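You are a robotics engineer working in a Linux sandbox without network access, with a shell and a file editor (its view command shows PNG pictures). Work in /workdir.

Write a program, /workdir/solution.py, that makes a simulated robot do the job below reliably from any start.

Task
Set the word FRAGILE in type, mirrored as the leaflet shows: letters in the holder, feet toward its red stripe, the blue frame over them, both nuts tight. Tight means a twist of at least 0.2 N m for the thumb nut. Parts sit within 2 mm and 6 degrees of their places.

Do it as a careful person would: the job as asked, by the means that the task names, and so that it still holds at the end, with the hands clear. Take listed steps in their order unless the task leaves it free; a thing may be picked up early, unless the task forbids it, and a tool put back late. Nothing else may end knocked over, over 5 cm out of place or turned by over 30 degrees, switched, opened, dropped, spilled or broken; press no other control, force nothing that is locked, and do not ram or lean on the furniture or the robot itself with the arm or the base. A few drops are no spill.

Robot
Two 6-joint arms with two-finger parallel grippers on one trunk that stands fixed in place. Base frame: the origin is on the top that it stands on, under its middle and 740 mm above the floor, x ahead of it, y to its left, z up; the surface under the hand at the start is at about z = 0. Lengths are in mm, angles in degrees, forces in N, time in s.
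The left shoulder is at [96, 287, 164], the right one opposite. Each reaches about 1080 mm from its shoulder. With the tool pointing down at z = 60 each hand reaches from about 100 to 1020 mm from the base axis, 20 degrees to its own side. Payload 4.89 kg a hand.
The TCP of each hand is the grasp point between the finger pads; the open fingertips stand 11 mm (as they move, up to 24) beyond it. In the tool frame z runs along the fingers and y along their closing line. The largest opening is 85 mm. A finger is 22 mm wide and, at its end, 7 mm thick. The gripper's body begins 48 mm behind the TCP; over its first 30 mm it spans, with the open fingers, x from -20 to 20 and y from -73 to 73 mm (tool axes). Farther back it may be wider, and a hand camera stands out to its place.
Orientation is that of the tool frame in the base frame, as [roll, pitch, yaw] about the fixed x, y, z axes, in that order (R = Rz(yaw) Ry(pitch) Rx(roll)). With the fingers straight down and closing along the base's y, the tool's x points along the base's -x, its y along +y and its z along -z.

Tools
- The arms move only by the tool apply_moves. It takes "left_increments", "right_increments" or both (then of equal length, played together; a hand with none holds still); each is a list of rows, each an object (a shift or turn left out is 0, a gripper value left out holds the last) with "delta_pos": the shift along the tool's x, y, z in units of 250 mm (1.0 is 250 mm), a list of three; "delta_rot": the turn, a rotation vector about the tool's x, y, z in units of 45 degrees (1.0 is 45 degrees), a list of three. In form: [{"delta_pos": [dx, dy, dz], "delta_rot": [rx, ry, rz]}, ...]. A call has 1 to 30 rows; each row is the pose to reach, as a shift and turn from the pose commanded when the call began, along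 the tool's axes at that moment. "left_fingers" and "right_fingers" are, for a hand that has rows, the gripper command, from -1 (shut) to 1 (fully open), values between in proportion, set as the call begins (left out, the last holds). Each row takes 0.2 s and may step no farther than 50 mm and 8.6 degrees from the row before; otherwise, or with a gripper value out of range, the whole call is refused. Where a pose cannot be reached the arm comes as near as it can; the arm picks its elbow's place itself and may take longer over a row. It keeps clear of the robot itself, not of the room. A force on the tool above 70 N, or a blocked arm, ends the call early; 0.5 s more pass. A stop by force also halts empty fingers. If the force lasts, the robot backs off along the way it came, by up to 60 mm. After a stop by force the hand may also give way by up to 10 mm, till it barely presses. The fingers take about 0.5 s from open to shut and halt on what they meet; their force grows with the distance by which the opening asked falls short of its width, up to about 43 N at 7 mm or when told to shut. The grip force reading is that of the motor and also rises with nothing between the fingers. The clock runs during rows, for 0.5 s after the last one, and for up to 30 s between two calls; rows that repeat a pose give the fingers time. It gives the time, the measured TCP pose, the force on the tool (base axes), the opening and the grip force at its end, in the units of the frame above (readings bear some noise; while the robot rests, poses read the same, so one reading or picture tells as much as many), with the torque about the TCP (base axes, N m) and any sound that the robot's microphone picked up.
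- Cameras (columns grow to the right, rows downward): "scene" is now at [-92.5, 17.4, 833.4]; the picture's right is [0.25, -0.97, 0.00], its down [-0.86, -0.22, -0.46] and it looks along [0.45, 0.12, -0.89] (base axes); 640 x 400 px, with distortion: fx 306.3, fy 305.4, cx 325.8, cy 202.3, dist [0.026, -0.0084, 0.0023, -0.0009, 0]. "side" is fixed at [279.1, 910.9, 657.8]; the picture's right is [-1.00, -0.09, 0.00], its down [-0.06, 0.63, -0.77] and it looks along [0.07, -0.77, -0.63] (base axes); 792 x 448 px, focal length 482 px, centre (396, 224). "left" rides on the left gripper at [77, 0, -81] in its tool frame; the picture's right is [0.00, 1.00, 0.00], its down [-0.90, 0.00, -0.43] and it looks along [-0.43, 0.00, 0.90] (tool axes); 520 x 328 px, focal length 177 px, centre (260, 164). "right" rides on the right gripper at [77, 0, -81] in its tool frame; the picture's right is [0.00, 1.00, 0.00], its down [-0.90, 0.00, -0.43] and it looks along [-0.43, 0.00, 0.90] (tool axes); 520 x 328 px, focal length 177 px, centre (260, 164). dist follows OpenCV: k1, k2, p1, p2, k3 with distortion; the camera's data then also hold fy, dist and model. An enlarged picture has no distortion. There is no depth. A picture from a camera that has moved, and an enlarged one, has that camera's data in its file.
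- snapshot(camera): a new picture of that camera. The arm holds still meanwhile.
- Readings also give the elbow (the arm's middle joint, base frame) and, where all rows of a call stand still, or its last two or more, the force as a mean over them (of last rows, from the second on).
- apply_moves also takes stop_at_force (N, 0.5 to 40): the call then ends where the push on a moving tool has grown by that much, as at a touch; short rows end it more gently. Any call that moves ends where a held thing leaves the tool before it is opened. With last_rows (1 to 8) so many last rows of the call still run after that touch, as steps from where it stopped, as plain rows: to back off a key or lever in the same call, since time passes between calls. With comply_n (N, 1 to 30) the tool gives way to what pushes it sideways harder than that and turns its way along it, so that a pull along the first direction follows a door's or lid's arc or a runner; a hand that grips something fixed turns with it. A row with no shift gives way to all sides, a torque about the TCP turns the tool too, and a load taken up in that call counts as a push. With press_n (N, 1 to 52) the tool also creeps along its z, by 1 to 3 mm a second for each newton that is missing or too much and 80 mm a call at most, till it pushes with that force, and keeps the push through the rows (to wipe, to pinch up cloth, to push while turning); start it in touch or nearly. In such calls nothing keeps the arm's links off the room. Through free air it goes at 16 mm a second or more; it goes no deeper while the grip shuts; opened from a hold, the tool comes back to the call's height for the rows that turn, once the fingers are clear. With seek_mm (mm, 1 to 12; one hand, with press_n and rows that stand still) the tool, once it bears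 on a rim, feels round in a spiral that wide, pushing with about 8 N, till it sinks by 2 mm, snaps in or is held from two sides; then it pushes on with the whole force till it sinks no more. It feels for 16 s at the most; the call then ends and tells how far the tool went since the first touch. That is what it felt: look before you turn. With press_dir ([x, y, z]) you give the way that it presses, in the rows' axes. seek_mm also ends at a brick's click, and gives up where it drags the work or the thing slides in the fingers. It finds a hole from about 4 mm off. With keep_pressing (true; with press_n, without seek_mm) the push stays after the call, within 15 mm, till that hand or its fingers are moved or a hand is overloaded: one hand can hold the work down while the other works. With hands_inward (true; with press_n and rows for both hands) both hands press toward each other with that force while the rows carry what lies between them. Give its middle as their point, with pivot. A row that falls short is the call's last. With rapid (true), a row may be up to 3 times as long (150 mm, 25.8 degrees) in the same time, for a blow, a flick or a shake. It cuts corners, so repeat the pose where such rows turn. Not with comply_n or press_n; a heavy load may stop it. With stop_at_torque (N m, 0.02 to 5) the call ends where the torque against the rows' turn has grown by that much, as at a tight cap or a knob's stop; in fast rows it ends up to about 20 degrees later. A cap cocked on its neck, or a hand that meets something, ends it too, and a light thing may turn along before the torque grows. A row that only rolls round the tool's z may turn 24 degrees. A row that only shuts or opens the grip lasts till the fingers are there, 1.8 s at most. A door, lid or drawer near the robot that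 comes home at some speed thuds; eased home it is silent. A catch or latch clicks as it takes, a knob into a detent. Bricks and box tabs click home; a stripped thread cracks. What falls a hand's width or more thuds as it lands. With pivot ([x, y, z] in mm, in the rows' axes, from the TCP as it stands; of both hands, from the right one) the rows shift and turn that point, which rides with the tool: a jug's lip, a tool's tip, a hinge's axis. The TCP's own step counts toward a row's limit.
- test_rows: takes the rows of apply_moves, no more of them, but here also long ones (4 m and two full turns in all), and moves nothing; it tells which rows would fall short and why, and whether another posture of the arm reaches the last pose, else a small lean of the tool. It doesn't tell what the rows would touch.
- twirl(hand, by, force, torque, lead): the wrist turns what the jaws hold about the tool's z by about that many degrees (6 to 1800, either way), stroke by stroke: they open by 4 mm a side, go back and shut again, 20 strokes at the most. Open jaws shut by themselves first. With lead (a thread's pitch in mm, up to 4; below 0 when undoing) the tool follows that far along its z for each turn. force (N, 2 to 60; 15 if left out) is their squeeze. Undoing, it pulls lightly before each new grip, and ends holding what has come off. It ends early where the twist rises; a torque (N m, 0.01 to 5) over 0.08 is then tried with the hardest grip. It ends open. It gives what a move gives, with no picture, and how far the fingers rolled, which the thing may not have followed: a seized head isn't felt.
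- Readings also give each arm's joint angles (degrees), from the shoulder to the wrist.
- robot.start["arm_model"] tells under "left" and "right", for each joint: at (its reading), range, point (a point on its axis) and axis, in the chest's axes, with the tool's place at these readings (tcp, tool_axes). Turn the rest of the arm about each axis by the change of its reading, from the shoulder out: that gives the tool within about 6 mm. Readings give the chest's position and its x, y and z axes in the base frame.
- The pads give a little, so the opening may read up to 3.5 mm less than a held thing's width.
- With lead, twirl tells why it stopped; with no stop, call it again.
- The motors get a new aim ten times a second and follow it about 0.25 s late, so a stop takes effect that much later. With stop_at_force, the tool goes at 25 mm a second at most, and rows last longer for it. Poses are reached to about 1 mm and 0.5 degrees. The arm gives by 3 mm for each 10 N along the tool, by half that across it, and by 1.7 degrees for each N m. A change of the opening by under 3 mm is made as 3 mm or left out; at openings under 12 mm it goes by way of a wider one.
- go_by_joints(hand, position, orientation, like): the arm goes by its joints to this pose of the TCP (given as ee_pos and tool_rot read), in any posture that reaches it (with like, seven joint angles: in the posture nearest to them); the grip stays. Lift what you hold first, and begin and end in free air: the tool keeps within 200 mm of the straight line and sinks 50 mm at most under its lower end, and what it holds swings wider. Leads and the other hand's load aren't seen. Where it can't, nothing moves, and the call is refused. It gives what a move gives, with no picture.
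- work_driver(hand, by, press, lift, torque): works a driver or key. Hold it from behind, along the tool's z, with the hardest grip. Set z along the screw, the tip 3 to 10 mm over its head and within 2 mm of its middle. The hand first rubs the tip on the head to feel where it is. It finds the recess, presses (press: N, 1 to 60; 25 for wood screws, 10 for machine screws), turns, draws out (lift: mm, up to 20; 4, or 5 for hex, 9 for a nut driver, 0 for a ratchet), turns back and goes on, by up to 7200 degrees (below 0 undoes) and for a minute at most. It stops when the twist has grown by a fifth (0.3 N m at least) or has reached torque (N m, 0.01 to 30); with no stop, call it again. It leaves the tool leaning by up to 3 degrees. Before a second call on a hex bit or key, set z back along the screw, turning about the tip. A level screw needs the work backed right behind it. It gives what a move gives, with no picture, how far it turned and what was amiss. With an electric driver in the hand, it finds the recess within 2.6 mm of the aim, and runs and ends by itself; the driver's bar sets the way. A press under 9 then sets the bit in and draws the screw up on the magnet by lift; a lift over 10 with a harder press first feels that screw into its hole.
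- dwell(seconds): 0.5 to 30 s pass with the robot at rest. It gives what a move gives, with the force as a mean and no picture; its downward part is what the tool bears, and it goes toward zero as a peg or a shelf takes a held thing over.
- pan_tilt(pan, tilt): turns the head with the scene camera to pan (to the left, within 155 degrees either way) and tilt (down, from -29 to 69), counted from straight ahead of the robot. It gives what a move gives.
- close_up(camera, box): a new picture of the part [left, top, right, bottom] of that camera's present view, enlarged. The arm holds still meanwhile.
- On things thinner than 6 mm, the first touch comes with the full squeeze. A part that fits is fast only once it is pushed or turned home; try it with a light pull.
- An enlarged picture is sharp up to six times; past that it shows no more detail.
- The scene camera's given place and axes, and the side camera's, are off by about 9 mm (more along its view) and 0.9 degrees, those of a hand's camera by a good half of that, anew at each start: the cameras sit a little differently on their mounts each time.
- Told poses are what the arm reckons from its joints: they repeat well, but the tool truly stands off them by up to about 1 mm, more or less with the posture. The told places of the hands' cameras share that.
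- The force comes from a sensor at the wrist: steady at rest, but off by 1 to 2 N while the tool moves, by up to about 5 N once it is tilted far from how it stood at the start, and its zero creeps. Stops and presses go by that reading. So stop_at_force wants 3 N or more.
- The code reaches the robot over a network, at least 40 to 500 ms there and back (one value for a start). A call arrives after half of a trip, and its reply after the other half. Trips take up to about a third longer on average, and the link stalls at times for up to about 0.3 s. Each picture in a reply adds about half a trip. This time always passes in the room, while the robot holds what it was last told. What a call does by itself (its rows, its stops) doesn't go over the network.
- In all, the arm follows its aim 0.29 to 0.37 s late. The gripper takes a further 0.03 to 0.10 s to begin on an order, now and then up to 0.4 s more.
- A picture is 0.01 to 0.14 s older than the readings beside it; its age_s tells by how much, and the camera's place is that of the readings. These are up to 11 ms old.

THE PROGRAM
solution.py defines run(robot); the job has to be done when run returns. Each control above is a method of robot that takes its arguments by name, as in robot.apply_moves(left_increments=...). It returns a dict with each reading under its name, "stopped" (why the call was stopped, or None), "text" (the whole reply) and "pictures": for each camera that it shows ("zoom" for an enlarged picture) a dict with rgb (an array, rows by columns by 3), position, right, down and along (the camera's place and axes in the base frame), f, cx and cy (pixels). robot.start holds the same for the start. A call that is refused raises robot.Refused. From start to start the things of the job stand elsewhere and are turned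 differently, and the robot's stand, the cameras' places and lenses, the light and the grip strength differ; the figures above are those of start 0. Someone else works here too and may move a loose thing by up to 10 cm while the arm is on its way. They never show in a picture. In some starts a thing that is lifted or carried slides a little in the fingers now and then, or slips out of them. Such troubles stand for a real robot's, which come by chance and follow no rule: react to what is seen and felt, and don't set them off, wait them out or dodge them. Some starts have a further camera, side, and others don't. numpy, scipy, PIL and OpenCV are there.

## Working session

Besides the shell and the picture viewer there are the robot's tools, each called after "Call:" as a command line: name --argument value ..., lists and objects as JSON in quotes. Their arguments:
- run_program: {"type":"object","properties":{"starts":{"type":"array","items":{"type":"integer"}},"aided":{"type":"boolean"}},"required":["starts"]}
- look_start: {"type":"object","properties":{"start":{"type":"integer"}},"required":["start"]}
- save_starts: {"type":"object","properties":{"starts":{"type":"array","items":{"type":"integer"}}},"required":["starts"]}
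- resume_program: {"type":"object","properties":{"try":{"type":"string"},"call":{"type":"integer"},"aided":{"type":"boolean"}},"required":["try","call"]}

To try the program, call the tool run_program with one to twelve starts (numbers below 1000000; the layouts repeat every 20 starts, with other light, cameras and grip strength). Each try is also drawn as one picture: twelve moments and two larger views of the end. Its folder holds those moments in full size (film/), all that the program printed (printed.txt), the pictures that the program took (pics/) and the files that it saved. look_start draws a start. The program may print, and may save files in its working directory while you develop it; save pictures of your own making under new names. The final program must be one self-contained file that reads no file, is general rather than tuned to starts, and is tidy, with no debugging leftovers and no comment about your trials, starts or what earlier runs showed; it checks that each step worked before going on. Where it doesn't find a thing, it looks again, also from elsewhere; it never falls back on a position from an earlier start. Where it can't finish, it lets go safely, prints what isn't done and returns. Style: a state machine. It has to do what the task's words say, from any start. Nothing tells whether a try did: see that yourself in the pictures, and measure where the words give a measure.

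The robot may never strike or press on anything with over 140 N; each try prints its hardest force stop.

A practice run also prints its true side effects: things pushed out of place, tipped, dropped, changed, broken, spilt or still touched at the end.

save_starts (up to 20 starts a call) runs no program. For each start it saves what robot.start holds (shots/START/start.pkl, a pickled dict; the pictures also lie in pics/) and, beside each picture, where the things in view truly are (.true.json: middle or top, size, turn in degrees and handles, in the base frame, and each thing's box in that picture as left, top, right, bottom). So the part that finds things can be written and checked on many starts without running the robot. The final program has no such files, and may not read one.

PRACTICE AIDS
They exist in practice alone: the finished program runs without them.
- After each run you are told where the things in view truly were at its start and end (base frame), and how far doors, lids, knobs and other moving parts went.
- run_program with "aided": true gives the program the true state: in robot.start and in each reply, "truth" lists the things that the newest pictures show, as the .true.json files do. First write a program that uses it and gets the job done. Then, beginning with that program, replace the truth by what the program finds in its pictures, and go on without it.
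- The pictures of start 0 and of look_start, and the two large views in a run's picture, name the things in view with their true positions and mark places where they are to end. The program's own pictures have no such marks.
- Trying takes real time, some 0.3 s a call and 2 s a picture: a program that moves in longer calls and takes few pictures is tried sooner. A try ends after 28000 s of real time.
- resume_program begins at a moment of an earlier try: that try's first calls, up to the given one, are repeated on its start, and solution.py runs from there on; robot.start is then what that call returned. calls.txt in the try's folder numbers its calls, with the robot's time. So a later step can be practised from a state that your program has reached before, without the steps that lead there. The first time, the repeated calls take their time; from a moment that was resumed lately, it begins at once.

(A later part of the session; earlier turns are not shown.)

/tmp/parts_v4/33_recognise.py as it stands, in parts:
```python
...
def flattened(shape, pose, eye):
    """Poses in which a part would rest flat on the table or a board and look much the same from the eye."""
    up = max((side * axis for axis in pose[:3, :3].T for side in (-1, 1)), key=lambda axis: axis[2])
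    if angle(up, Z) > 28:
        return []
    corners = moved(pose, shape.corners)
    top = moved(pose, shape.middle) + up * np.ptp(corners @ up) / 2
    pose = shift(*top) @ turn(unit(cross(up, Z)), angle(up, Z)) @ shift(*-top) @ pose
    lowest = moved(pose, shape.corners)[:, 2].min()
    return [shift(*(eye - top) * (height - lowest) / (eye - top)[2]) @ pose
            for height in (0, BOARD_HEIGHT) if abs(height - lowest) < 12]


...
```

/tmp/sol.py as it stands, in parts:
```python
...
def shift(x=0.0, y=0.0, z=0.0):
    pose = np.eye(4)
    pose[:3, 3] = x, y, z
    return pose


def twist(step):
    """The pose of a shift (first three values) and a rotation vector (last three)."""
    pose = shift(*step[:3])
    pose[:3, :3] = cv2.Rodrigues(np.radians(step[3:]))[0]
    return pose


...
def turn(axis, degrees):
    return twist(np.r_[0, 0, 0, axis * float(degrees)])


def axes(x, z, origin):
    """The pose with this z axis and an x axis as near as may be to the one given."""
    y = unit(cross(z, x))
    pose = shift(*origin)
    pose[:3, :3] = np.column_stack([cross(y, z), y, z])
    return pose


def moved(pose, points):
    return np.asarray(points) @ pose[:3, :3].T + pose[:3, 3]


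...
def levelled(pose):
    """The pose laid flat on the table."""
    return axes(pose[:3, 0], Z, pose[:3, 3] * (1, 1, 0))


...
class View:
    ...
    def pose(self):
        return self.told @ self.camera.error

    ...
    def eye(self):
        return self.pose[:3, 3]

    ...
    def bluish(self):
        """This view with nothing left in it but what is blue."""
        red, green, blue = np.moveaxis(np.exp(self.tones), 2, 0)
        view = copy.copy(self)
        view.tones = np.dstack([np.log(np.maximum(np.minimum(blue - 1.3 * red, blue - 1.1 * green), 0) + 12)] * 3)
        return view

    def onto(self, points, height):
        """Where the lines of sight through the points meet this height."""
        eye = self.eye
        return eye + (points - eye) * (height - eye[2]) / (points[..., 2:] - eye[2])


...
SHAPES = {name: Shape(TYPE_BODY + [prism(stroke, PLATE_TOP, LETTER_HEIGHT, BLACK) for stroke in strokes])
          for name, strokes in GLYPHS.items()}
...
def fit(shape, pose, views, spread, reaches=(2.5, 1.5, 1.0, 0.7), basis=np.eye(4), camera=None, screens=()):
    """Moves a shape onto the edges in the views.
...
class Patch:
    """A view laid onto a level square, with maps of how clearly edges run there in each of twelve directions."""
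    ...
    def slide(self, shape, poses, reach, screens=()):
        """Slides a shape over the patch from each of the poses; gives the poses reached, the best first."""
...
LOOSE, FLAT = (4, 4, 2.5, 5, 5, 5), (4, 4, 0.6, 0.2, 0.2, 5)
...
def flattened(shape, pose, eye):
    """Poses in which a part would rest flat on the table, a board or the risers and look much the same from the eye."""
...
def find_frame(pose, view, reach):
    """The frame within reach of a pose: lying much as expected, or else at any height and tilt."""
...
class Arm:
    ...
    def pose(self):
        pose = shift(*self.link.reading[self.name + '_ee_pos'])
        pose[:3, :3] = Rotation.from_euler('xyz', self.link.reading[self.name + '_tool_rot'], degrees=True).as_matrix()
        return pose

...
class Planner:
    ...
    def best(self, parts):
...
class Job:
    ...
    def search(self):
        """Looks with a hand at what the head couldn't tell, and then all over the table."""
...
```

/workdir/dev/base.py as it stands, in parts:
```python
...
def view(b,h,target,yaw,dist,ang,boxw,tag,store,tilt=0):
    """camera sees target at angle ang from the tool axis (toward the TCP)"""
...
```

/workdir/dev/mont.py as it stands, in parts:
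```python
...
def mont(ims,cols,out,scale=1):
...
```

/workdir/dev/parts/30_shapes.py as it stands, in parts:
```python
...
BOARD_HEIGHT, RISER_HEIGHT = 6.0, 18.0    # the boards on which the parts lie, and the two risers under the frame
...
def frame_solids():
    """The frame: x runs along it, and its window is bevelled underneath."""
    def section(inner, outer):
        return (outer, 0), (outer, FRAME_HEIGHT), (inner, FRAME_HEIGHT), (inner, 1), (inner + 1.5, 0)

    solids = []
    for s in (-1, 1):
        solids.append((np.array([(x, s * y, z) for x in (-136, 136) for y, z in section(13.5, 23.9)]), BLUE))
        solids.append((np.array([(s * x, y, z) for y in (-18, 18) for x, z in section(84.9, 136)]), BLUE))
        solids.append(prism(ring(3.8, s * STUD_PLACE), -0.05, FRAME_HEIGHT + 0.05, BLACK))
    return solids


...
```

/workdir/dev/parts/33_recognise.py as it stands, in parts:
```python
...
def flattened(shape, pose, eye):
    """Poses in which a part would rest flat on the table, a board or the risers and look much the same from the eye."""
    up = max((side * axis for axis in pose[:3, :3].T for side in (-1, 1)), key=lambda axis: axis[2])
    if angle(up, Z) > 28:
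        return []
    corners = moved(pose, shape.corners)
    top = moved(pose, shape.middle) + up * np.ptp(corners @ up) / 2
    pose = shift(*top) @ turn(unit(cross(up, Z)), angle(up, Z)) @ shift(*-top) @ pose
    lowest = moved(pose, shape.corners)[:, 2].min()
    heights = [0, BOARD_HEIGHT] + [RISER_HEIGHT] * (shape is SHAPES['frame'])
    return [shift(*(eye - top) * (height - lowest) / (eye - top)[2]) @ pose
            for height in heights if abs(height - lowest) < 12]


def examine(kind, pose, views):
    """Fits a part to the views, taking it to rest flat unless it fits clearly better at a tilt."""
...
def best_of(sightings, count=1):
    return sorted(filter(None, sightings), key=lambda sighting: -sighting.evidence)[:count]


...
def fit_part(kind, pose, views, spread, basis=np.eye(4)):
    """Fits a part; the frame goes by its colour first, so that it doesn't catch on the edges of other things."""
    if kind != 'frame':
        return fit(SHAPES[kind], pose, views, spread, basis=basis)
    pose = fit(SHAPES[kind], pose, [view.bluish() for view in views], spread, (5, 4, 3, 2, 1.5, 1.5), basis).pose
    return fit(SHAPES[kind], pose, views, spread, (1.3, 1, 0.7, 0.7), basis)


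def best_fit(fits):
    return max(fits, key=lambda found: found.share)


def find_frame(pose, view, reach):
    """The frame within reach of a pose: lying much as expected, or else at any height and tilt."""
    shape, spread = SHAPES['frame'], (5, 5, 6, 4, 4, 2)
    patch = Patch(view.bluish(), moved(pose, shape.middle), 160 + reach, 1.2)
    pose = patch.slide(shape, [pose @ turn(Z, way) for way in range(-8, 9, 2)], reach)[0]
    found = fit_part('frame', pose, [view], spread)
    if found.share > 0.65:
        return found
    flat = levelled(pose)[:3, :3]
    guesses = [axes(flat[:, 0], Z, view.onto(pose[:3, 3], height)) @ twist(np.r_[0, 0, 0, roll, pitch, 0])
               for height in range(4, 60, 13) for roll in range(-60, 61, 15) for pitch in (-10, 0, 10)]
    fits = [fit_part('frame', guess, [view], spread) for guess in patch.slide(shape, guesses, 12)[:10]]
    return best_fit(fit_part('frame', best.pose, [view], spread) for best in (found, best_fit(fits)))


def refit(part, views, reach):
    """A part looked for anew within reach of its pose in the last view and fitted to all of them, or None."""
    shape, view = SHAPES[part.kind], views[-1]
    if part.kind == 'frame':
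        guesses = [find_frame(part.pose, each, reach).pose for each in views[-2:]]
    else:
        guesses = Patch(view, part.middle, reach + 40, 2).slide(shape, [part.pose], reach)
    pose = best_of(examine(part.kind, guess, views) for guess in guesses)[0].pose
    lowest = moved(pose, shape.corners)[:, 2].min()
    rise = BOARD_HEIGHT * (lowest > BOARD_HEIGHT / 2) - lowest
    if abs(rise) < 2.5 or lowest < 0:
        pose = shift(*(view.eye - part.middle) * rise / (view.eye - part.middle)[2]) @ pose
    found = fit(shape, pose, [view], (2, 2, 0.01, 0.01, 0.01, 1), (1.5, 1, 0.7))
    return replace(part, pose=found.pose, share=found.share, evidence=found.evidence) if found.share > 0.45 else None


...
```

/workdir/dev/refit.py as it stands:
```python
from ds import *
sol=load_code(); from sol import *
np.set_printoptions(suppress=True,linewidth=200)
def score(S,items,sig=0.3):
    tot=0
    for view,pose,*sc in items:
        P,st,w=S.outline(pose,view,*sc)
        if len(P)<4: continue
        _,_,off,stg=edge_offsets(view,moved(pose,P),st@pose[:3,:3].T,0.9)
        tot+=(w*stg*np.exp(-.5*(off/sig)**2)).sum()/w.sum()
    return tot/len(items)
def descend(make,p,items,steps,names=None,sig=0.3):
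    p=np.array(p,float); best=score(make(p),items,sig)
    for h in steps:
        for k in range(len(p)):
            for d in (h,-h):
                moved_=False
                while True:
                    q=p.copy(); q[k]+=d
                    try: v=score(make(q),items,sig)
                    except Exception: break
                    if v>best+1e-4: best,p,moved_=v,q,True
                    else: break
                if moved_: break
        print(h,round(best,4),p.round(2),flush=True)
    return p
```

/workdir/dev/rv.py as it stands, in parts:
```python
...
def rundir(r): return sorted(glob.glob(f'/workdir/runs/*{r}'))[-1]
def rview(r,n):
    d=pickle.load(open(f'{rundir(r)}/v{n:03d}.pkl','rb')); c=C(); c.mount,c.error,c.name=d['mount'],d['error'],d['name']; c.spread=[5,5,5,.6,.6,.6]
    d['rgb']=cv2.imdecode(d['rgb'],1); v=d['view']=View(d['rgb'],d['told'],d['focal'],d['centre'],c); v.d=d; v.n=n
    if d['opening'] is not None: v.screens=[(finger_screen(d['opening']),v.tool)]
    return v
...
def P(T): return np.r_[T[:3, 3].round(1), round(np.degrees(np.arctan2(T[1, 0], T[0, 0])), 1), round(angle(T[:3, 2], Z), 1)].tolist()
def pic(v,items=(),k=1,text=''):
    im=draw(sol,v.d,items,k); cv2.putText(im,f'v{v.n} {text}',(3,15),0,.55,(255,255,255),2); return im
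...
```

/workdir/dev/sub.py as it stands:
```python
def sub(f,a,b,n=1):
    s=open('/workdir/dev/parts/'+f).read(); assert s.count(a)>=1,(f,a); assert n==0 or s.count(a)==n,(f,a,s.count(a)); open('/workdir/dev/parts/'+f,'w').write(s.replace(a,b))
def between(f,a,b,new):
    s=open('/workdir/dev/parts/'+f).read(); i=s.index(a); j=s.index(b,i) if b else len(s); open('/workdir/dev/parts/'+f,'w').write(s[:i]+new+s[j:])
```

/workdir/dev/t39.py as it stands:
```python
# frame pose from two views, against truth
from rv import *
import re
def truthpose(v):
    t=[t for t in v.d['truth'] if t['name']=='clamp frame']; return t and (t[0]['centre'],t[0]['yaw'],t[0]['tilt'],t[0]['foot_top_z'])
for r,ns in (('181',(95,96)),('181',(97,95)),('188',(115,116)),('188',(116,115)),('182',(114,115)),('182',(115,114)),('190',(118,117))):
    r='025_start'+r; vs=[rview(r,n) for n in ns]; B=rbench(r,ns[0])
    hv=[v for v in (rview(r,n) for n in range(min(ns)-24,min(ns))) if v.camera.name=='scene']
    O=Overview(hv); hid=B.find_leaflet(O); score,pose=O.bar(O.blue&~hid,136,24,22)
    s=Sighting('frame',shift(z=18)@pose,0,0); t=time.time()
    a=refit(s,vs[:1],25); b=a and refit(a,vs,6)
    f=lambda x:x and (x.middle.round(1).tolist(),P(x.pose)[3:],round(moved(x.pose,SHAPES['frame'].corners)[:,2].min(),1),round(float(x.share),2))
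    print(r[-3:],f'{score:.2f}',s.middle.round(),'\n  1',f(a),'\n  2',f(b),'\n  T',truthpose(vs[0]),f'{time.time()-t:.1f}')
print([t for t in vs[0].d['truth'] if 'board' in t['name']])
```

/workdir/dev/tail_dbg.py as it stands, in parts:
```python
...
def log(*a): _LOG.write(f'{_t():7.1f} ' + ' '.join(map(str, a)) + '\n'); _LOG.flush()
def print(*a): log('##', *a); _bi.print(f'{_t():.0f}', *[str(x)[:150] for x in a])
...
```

View /tmp/v/a.png

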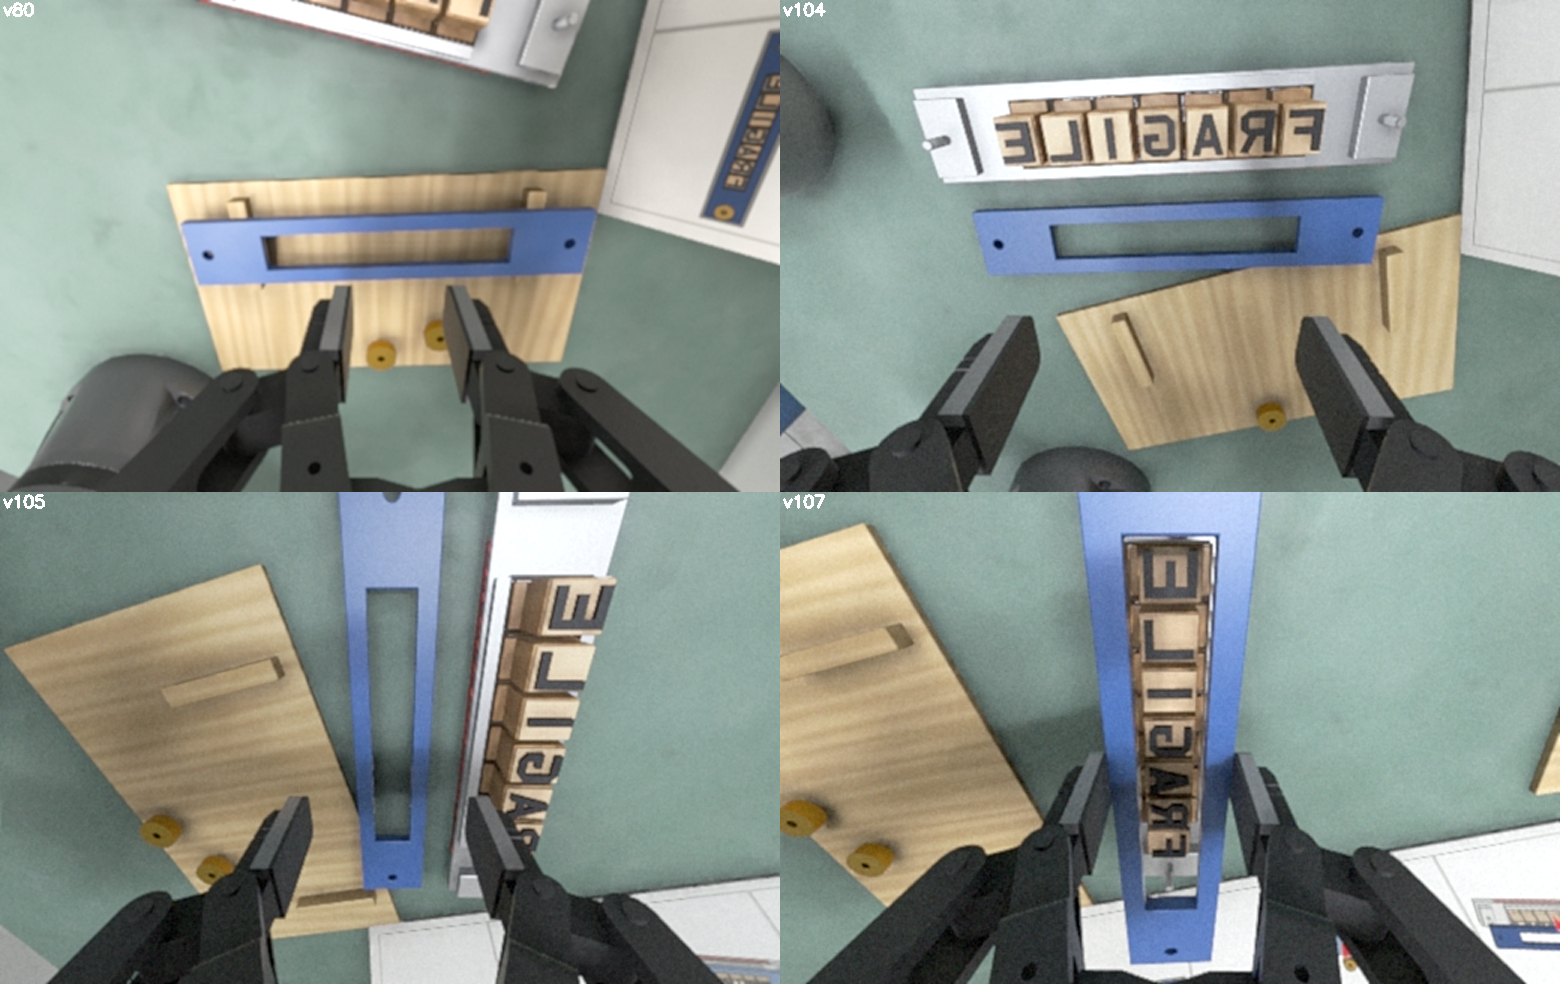

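```bash
cd /workdir/dev; grep -h -A1 'ALIGN frame' ../runs/024_start17[035]/log.txt | cut -c1-100; rm -f /tmp/v/a.png; python - <<'E'
from rv import *
import re
ims=[]
for r in ('024_start172','024_start170','024_start175'):
    L=open(rundir(r)+'/log.txt').read()
    n=int(re.findall(r'ALIGN frame\n.*?see_held v(\d+)',L)[0])
    v=rview(r,n); im=v.d['rgb'][...,::-1]
    ims.append(np.hstack([cv2.resize(im[0:110,190:330],None,fx=4,fy=4,interpolation=cv2.INTER_CUBIC),cv2.resize(im[218:328,190:330],None,fx=4,fy=4,interpolation=cv2.INTER_CUBIC)]))
cv2.imwrite('/tmp/v/a.png',np.vstack(ims))
E
```

```text
  414.1 ALIGN frame
  414.1    see_held v70 [350.6, 52.4, 66.7, 5.8, 0.7] sh 0.68 slid [-0.8 -0.1  0.8] -0.4d [0.1s]
--
  430.9 ALIGN frame
  430.9    see_held v73 [350.2, 51.6, 68.5, 5.6, 0.2] sh 0.67 slid [-0.7 -0.2  0.7] -0.4d [0.1s]
--
  441.3 ALIGN frame
  441.3    see_held v74 [351.1, 51.7, 67.7, 5.2, 0.1] sh 0.69 slid [-0.7 -0.2  0.7] -0.5d [0.1s]
--
  389.5 ALIGN frame
  389.5    see_held v85 [258.3, 72.0, 68.6, 106.0, 0.1] sh 0.81 slid [ 0.1  0.  -0.7] 0.2d [0.1s]
--
  402.1 ALIGN frame
  402.1    see_held v87 [258.9, 72.7, 69.0, 105.3, 1.4] sh 0.84 slid [ 0.3 -0.  -1.2] 1.9d [0.1s]
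--
  462.8 ALIGN frame
  462.8    see_held v83 [334.4, -38.1, 66.3, 54.5, 0.2] sh 0.67 slid [-0.9 -0.   2.2] -0.2d [0.1s]
```

View /tmp/v/a.png

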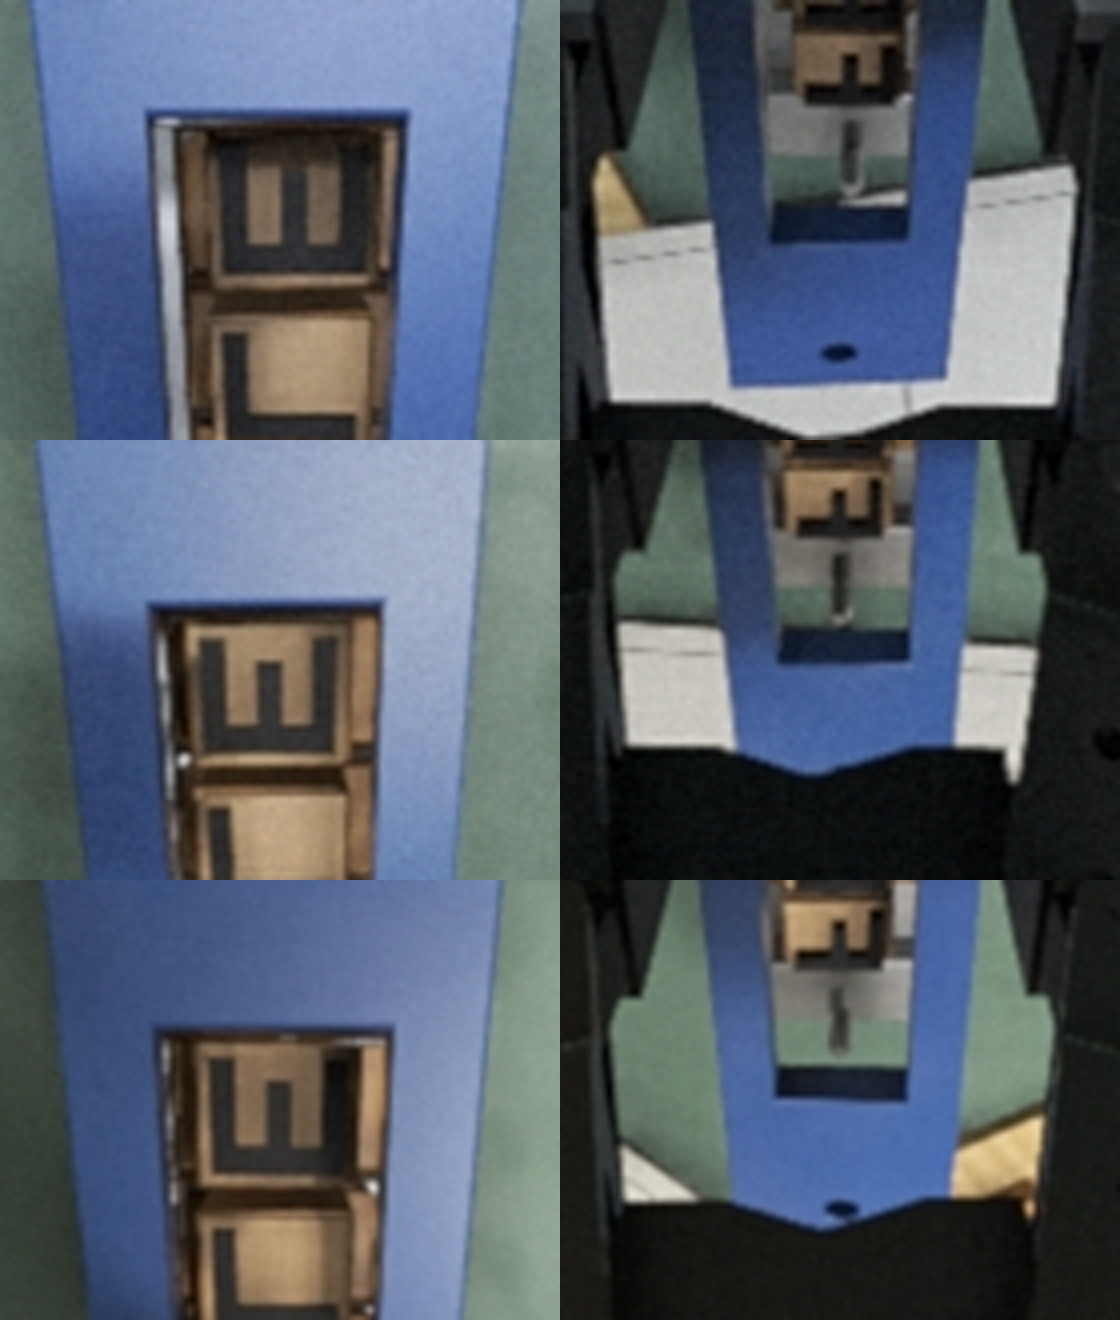

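```bash
cd /workdir/dev; export OMP_NUM_THREADS=1; rm -f /tmp/v/a.png; cat > t41.py <<'E'
from rv import *
r='024_start172'; vs=[rview(r,n) for n in (104,105)]; S=SHAPES['frame']
p=shift(235.7,-147.2,2.8)@turn(Z,167.8); ims=[]
for v in vs:
    g=find_frame(p,v,6); print('find',P(g.pose),g.share)
    fr=fit(S,g.pose,vs,LOOSE,(2,1.5,1,.7)); print(' free',P(fr.pose),fr.share,fr.evidence,moved(fr.pose,S.corners)[:,2].min(),[fit(S,fr.pose,[w],(2,2,.01,.01,.01,1),(1.5,1,.7)).share for w in vs])
    for f in flattened(S,fr.pose,vs[-1].eye):
        q=fit(S,f,vs,FLAT,(2,1.5,1,.7)); print(' flat',P(q.pose),q.share,q.evidence)
    ims+=[pic(w,[(S,fr.pose)],1.5) for w in vs]
mont(ims,2,'/tmp/v/a.png')
E
python t41.py
```

```text
find [235.8, -147.3, 2.8, 167.8, 2.5] 0.7940659550025918
 free [234.5, -145.8, 5.1, 167.8, 1.4] 0.6289997524829153 282.35460331489514 1.9741906443678325 [np.float64(0.7665005070936108), np.float64(0.508609505832934)]
 flat [236.2, -146.3, 4.2, 167.7, 0.6] 0.5364070090562817 196.9280285605605
 flat [234.9, -145.6, 5.5, 167.6, 0.8] 0.6255164416702375 287.78919313210406
find [236.0, -145.9, 1.5, 167.7, 4.0] 0.7142264990302889
 free [235.9, -146.4, 3.4, 167.8, 9.4] 0.48864710663791844 156.6774376132086 -3.3875155228890863 [np.float64(0.4058123947417236), np.float64(0.6096153682406945)]
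 flat [237.3, -146.0, 2.0, 167.9, 0.1] 0.31376662005827455 -38.091116629336454
 flat [234.9, -145.6, 5.5, 167.6, 0.8] 0.6250687942297671 287.3182266045629
```

View /tmp/v/a.png

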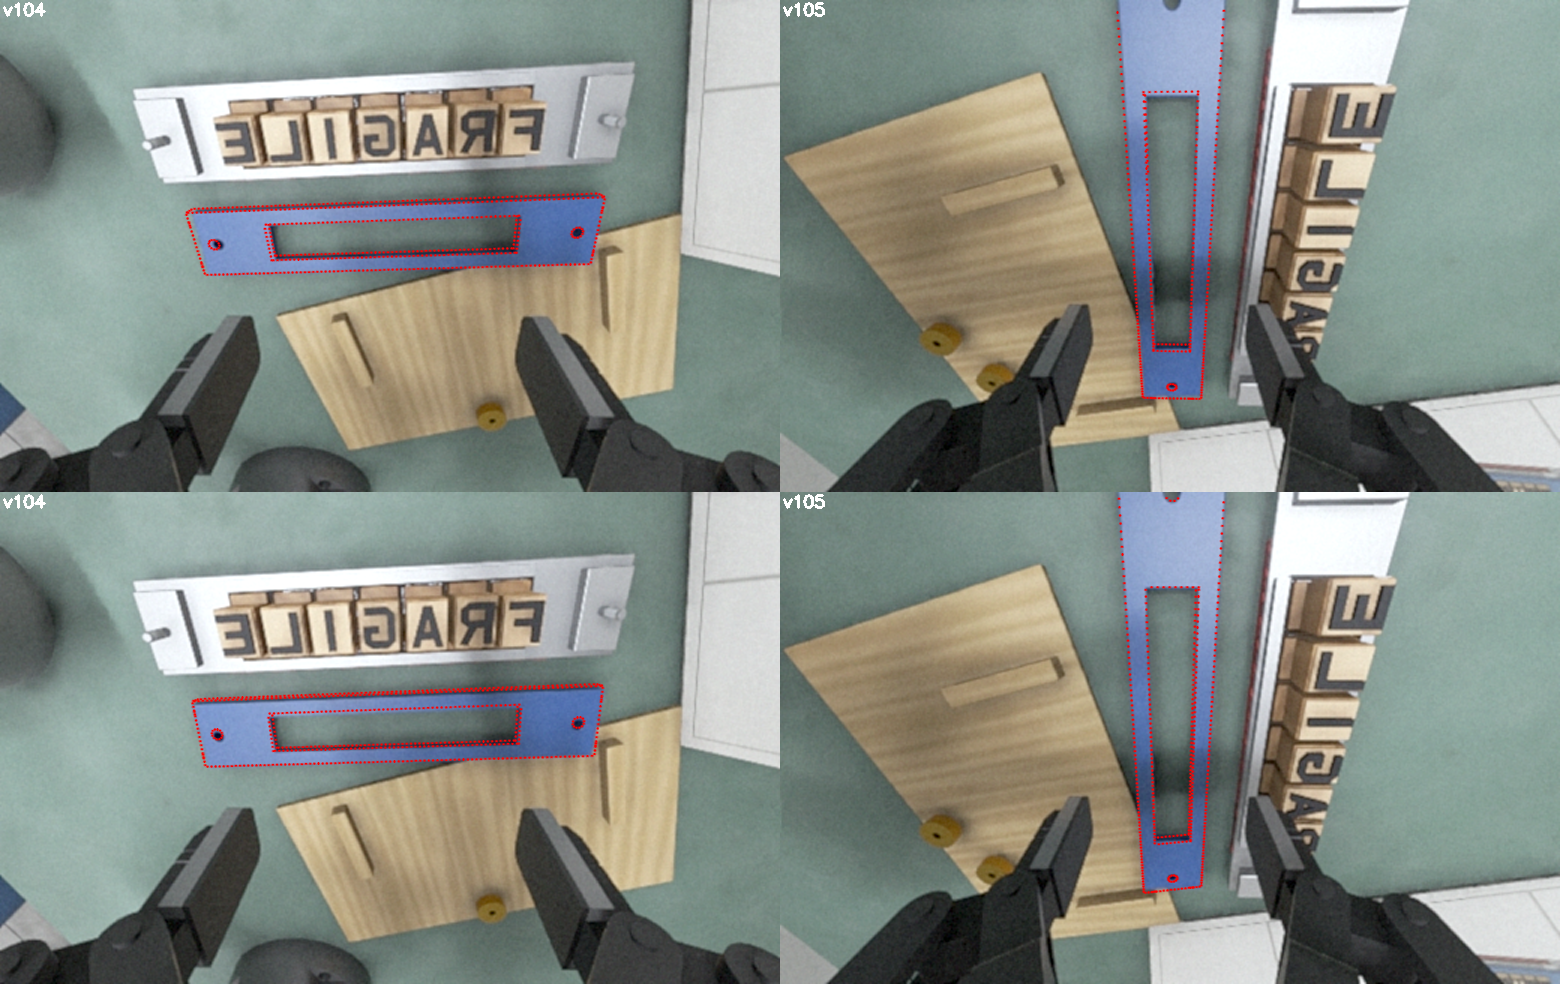

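```bash
cd /workdir/dev; export OMP_NUM_THREADS=1; cat > t40.py <<'E'
# replay the frame refits of logged runs
from rv import *
import re
for d in sorted(glob.glob('/workdir/runs/02[45]_*')):
    k=0
    for l in open(d+'/log.txt'):
        m=re.search(r'refit \[(\d+), (\d+)\] frame \[(.*?)\] -> (.*)',l)
        if not m: continue
        k+=1
        if k>4: break
        r=d.split('/')[-1]; vs=[rview(r,int(m[i])) for i in (1,2)]; p=[float(x) for x in m[3].split(',')]
        if p[4]>5: continue
        T=[t for t in vs[1].d['truth'] or [] if t['name']=='clamp frame'][0]
        out=[]
        for v in vs:
            a=find_frame(shift(*p[:3])@turn(Z,p[3]),v,6); e=moved(a.pose,SHAPES['frame'].middle)-T['centre']
            out.append(f'{e.round(1)} roll {np.degrees(a.pose[2,1]):.1f} pitch {np.degrees(a.pose[2,0]):.1f} sh {a.share:.2f}')
        print(r[-3:],' | '.join(out),T['tilt'])
E
python t40.py
```

```text
161 [ 0.4 -0.9 -0.7] roll -0.0 pitch 0.3 sh 0.79 | [ 0.4  0.4 -0.3] roll -0.1 pitch 0.2 sh 0.77 0
161 [-0.8  0.1 -0.8] roll -0.8 pitch 0.2 sh 0.76 | [-0.5 -0.8 -0.8] roll -0.3 pitch -0.0 sh 0.80 0
161 [-0.7  0.9 -0.9] roll -1.1 pitch 0.3 sh 0.81 | [-1.5 -0.4 -0.5] roll 0.1 pitch 0.1 sh 0.77 0
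161 [ 1.  -1.1 -0.9] roll 0.6 pitch 0.0 sh 0.82 | [ 0.3 -1.1  0.2] roll -0.0 pitch 0.0 sh 0.81 0
162 [ 0.6 -0.4 -0.2] roll 1.0 pitch -0.0 sh 0.73 | [ 0.  -1.  -0.4] roll -0.2 pitch 0.3 sh 0.76 0
165 [-0.4  1.  -0.5] roll -1.1 pitch -0.0 sh 0.82 | [ 4.1  0.2 -0.3] roll -0.2 pitch -1.0 sh 0.72 0
170 [ 1.8 -1.  -1.3] roll 0.2 pitch -0.4 sh 0.82 | [ 0.6  0.2 -1.1] roll -0.2 pitch 0.2 sh 0.77 0
172 [ 1.1 -1.1 -1.8] roll 0.0 pitch 0.3 sh 0.78 | [-0.1 -1.  -0.6] roll -0.0 pitch 0.1 sh 0.75 0
172 [ 0.7 -2.1 -1.2] roll 2.2 pitch -1.3 sh 0.79 | [ 0.9 -0.7 -2.5] roll 3.7 pitch -1.6 sh 0.71 176
173 [ 0.5 -1.  -0.1] roll 0.5 pitch -0.4 sh 0.83 | [-0.8 -0.4 -0.1] roll 0.3 pitch -0.0 sh 0.76 0
175 [-0.6  1.2 -1.4] roll -0.8 pitch 0.6 sh 0.79 | [ 0.5 -0.2 -1. ] roll -0.5 pitch -0.1 sh 0.82 0
181 [-0.1  0.1 -1.5] roll -0.4 pitch 0.3 sh 0.79 | [ 7.7 -0.1 -1.7] roll 0.1 pitch -1.8 sh 0.61 0
182 [-0.6 -0.7 -1.1] roll 1.0 pitch 0.3 sh 0.85 | [-0.6  0.4 -0.3] roll -0.8 pitch 0.4 sh 0.77 0
188 [ 0.4  1.1 -0.5] roll -1.2 pitch 0.4 sh 0.80 | [ 2.8 -0.1 -0.4] roll -0.7 pitch -1.1 sh 0.71 0
190 [ 1.4  0.5 -1.3] roll -0.8 pitch 0.4 sh 0.81 | [ 0.7  0.1 -0.7] roll -0.2 pitch -0.4 sh 0.81 0
190 [-0.2  0.8 -1.5] roll -1.0 pitch 0.2 sh 0.81 | [-0.1  0.8 -1.5] roll 2.0 pitch -0.3 sh 0.85 0
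190 [-0.2  0.8 -1.5] roll -1.0 pitch 0.2 sh 0.81 | [-1.4  0.9 -2.7] roll 0.3 pitch 0.3 sh 0.85 0
190 [-0.4  0.9 -1.4] roll -1.0 pitch 0.2 sh 0.80 | [-2.2  0.9 -0.4] roll 2.7 pitch 0.1 sh 0.84 0
192 [ 0.3  1.5 -0.7] roll 0.6 pitch 0.2 sh 0.87 | [0.5 0.4 0.2] roll -1.2 pitch 0.2 sh 0.78 0
193 [ 0.8 -0.8 -1.4] roll 0.8 pitch -0.1 sh 0.80 | [-0.7 -0.2 -0.5] roll 0.1 pitch -0.1 sh 0.76 0
193 [-0.4 -2.4 -1.4] roll 0.2 pitch 0.3 sh 0.87 | [ 1.  -0.6 -1.2] roll -0.5 pitch 0.3 sh 0.75 0
195 [ 1.6  0.  -0.1] roll -0.6 pitch 0.6 sh 0.81 | [ 0.7 -0.5 -0.1] roll -0.9 pitch 0.2 sh 0.80 0
```

```bash
cd /workdir/dev; export OMP_NUM_THREADS=1; python - <<'E'
from sub import *
sub('33_recognise.py','''    """Poses in which a part would rest flat on the table, a board or the risers and look much the same from the eye."""''','''    """Poses in which a part would rest flat on the table or a board and look much the same from the eye."""''')
sub('33_recognise.py','''    heights = [0, BOARD_HEIGHT] + [RISER_HEIGHT] * (shape is SHAPES['frame'])
    return [shift(*(eye - top) * (height - lowest) / (eye - top)[2]) @ pose
            for height in heights if abs(height - lowest) < 12]''','''    return [shift(*(eye - top) * (height - lowest) / (eye - top)[2]) @ pose
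            for height in (0, BOARD_HEIGHT) if abs(height - lowest) < 12]''')
between('33_recognise.py','''    if part.kind == 'frame':
        guesses = [find_frame''','''    lowest = moved(pose, shape.corners)[:, 2].min()
    rise =''','''    if part.kind == 'frame':
        pose = find_frame(part.pose, view, reach).pose
    else:
        pose = Patch(view, part.middle, reach + 40, 2).slide(shape, [part.pose], reach)[0]
        pose = examine(part.kind, pose, views).pose
''')
sub('33_recognise.py','''    found = fit_part('frame', pose, [view], spread)
    if found.share > 0.65:''','''    found = best_fit(fit_part('frame', pose, [view], each) for each in (spread, (2, 2, 0.7, 1, 0.3, 1)))
    if found.share > 0.65:''')
sub('30_shapes.py','''"""The frame: x runs along it, and its window is bevelled underneath."""''','''"""The frame, with x along it. The dark lower rim of its window, which hardly shows, is cut back."""''')
E
./mk.sh; python t40.py; python t39.py
```

```text
2057 ../solution.py
161 [ 0.4 -0.9 -0.7] roll -0.0 pitch 0.3 sh 0.79 | [ 0.4  0.4 -0.3] roll -0.1 pitch 0.2 sh 0.77 0
161 [-0.8  0.1 -0.8] roll -0.8 pitch 0.2 sh 0.76 | [-0.5 -0.8 -0.8] roll -0.3 pitch -0.0 sh 0.80 0
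161 [-0.7  0.9 -0.9] roll -1.1 pitch 0.3 sh 0.81 | [-1.5 -0.4 -0.5] roll 0.1 pitch 0.1 sh 0.77 0
161 [ 1.  -1.1 -0.9] roll 0.6 pitch 0.0 sh 0.82 | [ 0.3 -1.1  0.2] roll -0.0 pitch 0.0 sh 0.81 0
162 [ 0.6 -0.4 -0.2] roll 1.0 pitch -0.0 sh 0.73 | [ 0.  -1.  -0.4] roll -0.2 pitch 0.3 sh 0.76 0
165 [-0.4  1.  -0.5] roll -1.1 pitch -0.0 sh 0.82 | [ 1.   0.2 -1.9] roll -0.3 pitch 0.7 sh 0.73 0
170 [ 1.8 -1.  -1.3] roll 0.2 pitch -0.4 sh 0.82 | [ 0.6  0.2 -1.1] roll -0.2 pitch 0.2 sh 0.77 0
172 [ 1.1 -1.1 -1.9] roll 0.0 pitch 0.2 sh 0.78 | [-0.1 -1.  -0.6] roll -0.0 pitch 0.1 sh 0.75 0
172 [ 0.7 -2.1 -1.2] roll 2.2 pitch -1.3 sh 0.79 | [ 0.9 -0.7 -2.5] roll 3.7 pitch -1.6 sh 0.71 176
173 [ 0.5 -1.  -0.1] roll 0.5 pitch -0.4 sh 0.83 | [-0.8 -0.4 -0.1] roll 0.3 pitch -0.0 sh 0.76 0
175 [-0.6  1.2 -1.4] roll -0.8 pitch 0.6 sh 0.79 | [ 0.5 -0.2 -1. ] roll -0.5 pitch -0.1 sh 0.82 0
181 [-0.1  0.1 -1.5] roll -0.4 pitch 0.3 sh 0.79 | [ 2.8 -0.2 -3.1] roll -0.2 pitch 0.4 sh 0.66 0
182 [-0.5 -0.7 -1.1] roll 1.0 pitch 0.2 sh 0.85 | [-0.6  0.4 -0.3] roll -0.8 pitch 0.4 sh 0.77 0
188 [ 0.6  1.2 -0.6] roll -1.2 pitch 0.3 sh 0.81 | [ 2.8 -0.1 -0.4] roll -0.7 pitch -1.1 sh 0.71 0
190 [ 1.4  0.5 -1.3] roll -0.8 pitch 0.4 sh 0.81 | [ 0.7  0.1 -0.7] roll -0.2 pitch -0.4 sh 0.81 0
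190 [-0.2  0.8 -1.5] roll -1.0 pitch 0.2 sh 0.81 | [-0.1  0.8 -1.5] roll 2.0 pitch -0.3 sh 0.85 0
190 [-0.2  0.8 -1.5] roll -1.0 pitch 0.2 sh 0.81 | [-1.4  0.9 -2.7] roll 0.3 pitch 0.3 sh 0.85 0
190 [-0.3  0.9 -1.4] roll -1.0 pitch 0.1 sh 0.80 | [-2.2  0.9 -0.4] roll 2.7 pitch 0.1 sh 0.84 0
192 [ 0.4  1.5 -0.8] roll 0.6 pitch 0.2 sh 0.87 | [0.5 0.4 0.2] roll -1.2 pitch 0.2 sh 0.78 0
193 [ 0.8 -0.8 -1.5] roll 0.8 pitch -0.1 sh 0.80 | [-0.7 -0.2 -0.5] roll 0.1 pitch -0.1 sh 0.76 0
193 [-0.5 -2.4 -1.4] roll 0.3 pitch 0.3 sh 0.87 | [ 1.  -0.6 -1.2] roll -0.5 pitch 0.3 sh 0.75 0
195 [ 1.6  0.1 -0.3] roll -0.5 pitch 0.5 sh 0.81 | [ 0.7 -0.5 -0.1] roll -0.9 pitch 0.2 sh 0.80 0
181 0.57 [359. -14.  22.] 
  1 ([361.7, -13.7, 19.3], [109.8, 31.7], np.float64(-0.0), 0.72) 
  2 ([362.5, -14.7, 19.2], [109.8, 31.8], np.float64(-0.0), 0.71) 
  T ([362.0, -14.0, 19.0], -70.0, 31, [0.0, 38.0]) 1.4
181 0.57 [359. -14.  22.] 
  1 ([362.4, -15.5, 18.9], [109.8, 31.5], np.float64(-0.0), 0.74) 
  2 ([361.7, -13.6, 19.4], [109.8, 31.7], np.float64(-0.0), 0.71) 
  T ([362.0, -14.0, 19.0], -70.0, 31, [0.0, 38.0]) 1.4
188 0.41 [334.  -5.  22.] 
  1 ([324.6, 4.9, 46.8], [70.3, 23.8], np.float64(6.0), 0.73) 
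  2 ([324.4, 5.8, 47.7], [70.7, 25.1], np.float64(6.0), 0.71) 
  T ([324.0, 4.0, 48.0], 70.0, 24, [6.0, 89.0]) 1.3
188 0.41 [334.  -5.  22.] 
  1 ([323.8, 5.7, 46.7], [70.9, 24.4], np.float64(6.0), 0.7) 
  2 ([324.5, 4.8, 46.9], [70.3, 23.8], np.float64(6.0), 0.73) 
  T ([324.0, 4.0, 48.0], 70.0, 24, [6.0, 89.0]) 0.3
182 0.54 [313.  -4.  22.] 
  1 ([298.1, 2.1, 53.2], [84.2, 0.5], np.float64(48.9), 0.84) 
  2 ([296.8, 2.3, 53.1], [84.1, 0.9], np.float64(48.6), 0.85) 
  T ([298.0, 2.0, 54.0], 84.0, 0, [50.0, 58.0]) 1.4
182 0.54 [313.  -4.  22.] 
  1 ([318.7, 2.7, 47.3], [79.1, 47.0], np.float64(0.0), 0.45) 
  2 None 
  T ([298.0, 2.0, 54.0], 84.0, 0, [50.0, 58.0]) 2.2
190 0.58 [365. -54.  22.] 
  1 ([371.6, -55.8, 4.6], [2.4, 1.0], np.float64(-0.0), 0.71) 
  2 ([370.9, -55.2, 5.2], [2.5, 0.5], np.float64(0.0), 0.71) 
  T ([373.0, -56.0, 4.0], 2.0, 0, [0.0, 8.0]) 0.3
[{'name': 'clamp board', 'centre': [386.0, -170.0, 9.0], 'size': [170.0, 300.0, 18.0], 'yaw': -90.0, 'tilt': 0, 'foot_top_z': [0.0, 18.0]}]
```

```bash
cd /workdir/dev; export OMP_NUM_THREADS=1; python - <<'E'
from sub import *
between('33_recognise.py','def find_frame','def refit','''def find_frame(pose, view, reach):
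    """The frame within reach of a pose: lying much as expected, or else at any height and tilt."""
    shape, spread = SHAPES['frame'], (5, 5, 6, 4, 4, 2)
    patch = Patch(view.bluish(), moved(pose, shape.middle), 160 + reach, 1.2)
    near = patch.slide(shape, [pose @ turn(Z, way) for way in range(-8, 9, 2)], reach)[0]
    found = best_fit(fit_part('frame', near, [view], each) for each in (spread, (2, 2, 0.7, 1, 0.3, 1)))
    if found.share > 0.65:
        return found
    guesses = [axes(pose[:3, 0], Z, view.onto(near[:3, 3], height)) @ twist(np.r_[0, 0, 0, roll, pitch, yaw])
               for height in range(4, 60, 13) for roll in range(-60, 61, 15) for pitch in (-12, 0, 12) for yaw in (-3, 0, 3)]
    fits = [fit_part('frame', guess, [view], spread) for guess in patch.slide(shape, guesses, 22)[:14]]
    return best_fit(fit_part('frame', best.pose, [view], spread) for best in (found, best_fit(fits)))


''')
E
./mk.sh; python t39.py
```

```text
2056 ../solution.py
181 0.57 [359. -14.  22.] 
  1 ([361.7, -13.7, 19.3], [109.8, 31.7], np.float64(-0.0), 0.72) 
  2 ([362.5, -14.7, 19.2], [109.8, 31.8], np.float64(-0.0), 0.71) 
  T ([362.0, -14.0, 19.0], -70.0, 31, [0.0, 38.0]) 2.8
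181 0.57 [359. -14.  22.] 
  1 ([362.4, -15.5, 18.9], [109.8, 31.5], np.float64(-0.0), 0.74) 
  2 ([361.8, -13.9, 19.3], [109.8, 31.7], np.float64(-0.0), 0.72) 
  T ([362.0, -14.0, 19.0], -70.0, 31, [0.0, 38.0]) 2.9
188 0.41 [334.  -5.  22.] 
  1 ([324.5, 4.8, 46.9], [70.3, 23.8], np.float64(6.0), 0.73) 
  2 ([324.3, 5.8, 47.7], [70.7, 25.1], np.float64(6.0), 0.71) 
  T ([324.0, 4.0, 48.0], 70.0, 24, [6.0, 89.0]) 2.7
188 0.41 [334.  -5.  22.] 
  1 ([323.8, 5.7, 46.7], [70.9, 24.4], np.float64(6.0), 0.7) 
  2 ([324.5, 4.8, 46.9], [70.3, 23.8], np.float64(6.0), 0.73) 
  T ([324.0, 4.0, 48.0], 70.0, 24, [6.0, 89.0]) 0.4
182 0.54 [313.  -4.  22.] 
  1 ([298.1, 2.1, 53.2], [84.2, 0.5], np.float64(48.9), 0.84) 
  2 ([296.8, 2.3, 53.1], [84.1, 0.9], np.float64(48.6), 0.85) 
  T ([298.0, 2.0, 54.0], 84.0, 0, [50.0, 58.0]) 2.8
182 0.54 [313.  -4.  22.] 
  1 ([335.9, 65.6, 88.2], [83.5, 64.9], np.float64(61.1), 0.68) 
  2 None 
  T ([298.0, 2.0, 54.0], 84.0, 0, [50.0, 58.0]) 4.8
190 0.58 [365. -54.  22.] 
  1 ([371.6, -55.8, 4.6], [2.4, 1.0], np.float64(-0.0), 0.71) 
  2 ([370.9, -55.2, 5.2], [2.5, 0.5], np.float64(0.0), 0.71) 
  T ([373.0, -56.0, 4.0], 2.0, 0, [0.0, 8.0]) 0.3
[{'name': 'clamp board', 'centre': [386.0, -170.0, 9.0], 'size': [170.0, 300.0, 18.0], 'yaw': -90.0, 'tilt': 0, 'foot_top_z': [0.0, 18.0]}]
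```

```bash
cd /workdir/dev; export OMP_NUM_THREADS=1; python - <<'E'
from sub import *
between('33_recognise.py','    guesses = [axes(pose[:3, 0], Z, view.onto(near','def refit','''    guesses = [levelled(pose) @ twist(np.r_[0, 0, height, roll, pitch, 0])
               for height in range(4, 60, 13) for roll in range(-60, 61, 15) for pitch in (-16, -8, 0, 8, 16)]
    fits = [found] + [fit_part('frame', guess, [view], spread) for guess in patch.slide(shape, guesses, 25)[:14]]
    return fit_part('frame', best_of(fits)[0].pose, [view], spread)


''')
E
./mk.sh; python t39.py
```

```text
2056 ../solution.py
181 0.57 [359. -14.  22.] 
  1 ([361.7, -13.6, 19.4], [109.8, 31.7], np.float64(-0.0), 0.71) 
  2 ([362.5, -14.7, 19.2], [109.8, 31.9], np.float64(-0.0), 0.72) 
  T ([362.0, -14.0, 19.0], -70.0, 31, [0.0, 38.0]) 2.2
181 0.57 [359. -14.  22.] 
  1 ([362.4, -15.4, 18.9], [109.8, 31.5], np.float64(-0.0), 0.73) 
  2 ([361.8, -13.8, 19.3], [109.8, 31.7], np.float64(-0.0), 0.72) 
  T ([362.0, -14.0, 19.0], -70.0, 31, [0.0, 38.0]) 2.2
188 0.41 [334.  -5.  22.] 
  1 ([324.5, 4.8, 46.9], [70.3, 23.8], np.float64(6.0), 0.73) 
  2 ([324.3, 5.8, 47.6], [70.7, 25.1], np.float64(6.0), 0.71) 
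  T ([324.0, 4.0, 48.0], 70.0, 24, [6.0, 89.0]) 2.2
188 0.41 [334.  -5.  22.] 
  1 ([323.8, 5.7, 46.7], [70.9, 24.4], np.float64(6.0), 0.7) 
  2 ([324.5, 4.8, 46.9], [70.3, 23.8], np.float64(6.0), 0.73) 
  T ([324.0, 4.0, 48.0], 70.0, 24, [6.0, 89.0]) 0.4
182 0.54 [313.  -4.  22.] 
  1 ([298.1, 2.1, 53.2], [84.2, 0.5], np.float64(48.9), 0.84) 
  2 ([296.8, 2.4, 53.1], [84.1, 0.8], np.float64(48.6), 0.85) 
  T ([298.0, 2.0, 54.0], 84.0, 0, [50.0, 58.0]) 2.2
182 0.54 [313.  -4.  22.] 
  1 ([296.8, 2.3, 53.1], [84.1, 0.9], np.float64(48.6), 0.85) 
  2 ([298.1, 2.1, 53.2], [84.2, 0.5], np.float64(48.9), 0.84) 
  T ([298.0, 2.0, 54.0], 84.0, 0, [50.0, 58.0]) 2.2
190 0.58 [365. -54.  22.] 
  1 ([371.6, -55.8, 4.6], [2.4, 1.0], np.float64(-0.0), 0.71) 
  2 ([370.9, -55.2, 5.2], [2.5, 0.5], np.float64(0.0), 0.71) 
  T ([373.0, -56.0, 4.0], 2.0, 0, [0.0, 8.0]) 0.4
[{'name': 'clamp board', 'centre': [386.0, -170.0, 9.0], 'size': [170.0, 300.0, 18.0], 'yaw': -90.0, 'tilt': 0, 'foot_top_z': [0.0, 18.0]}]
```

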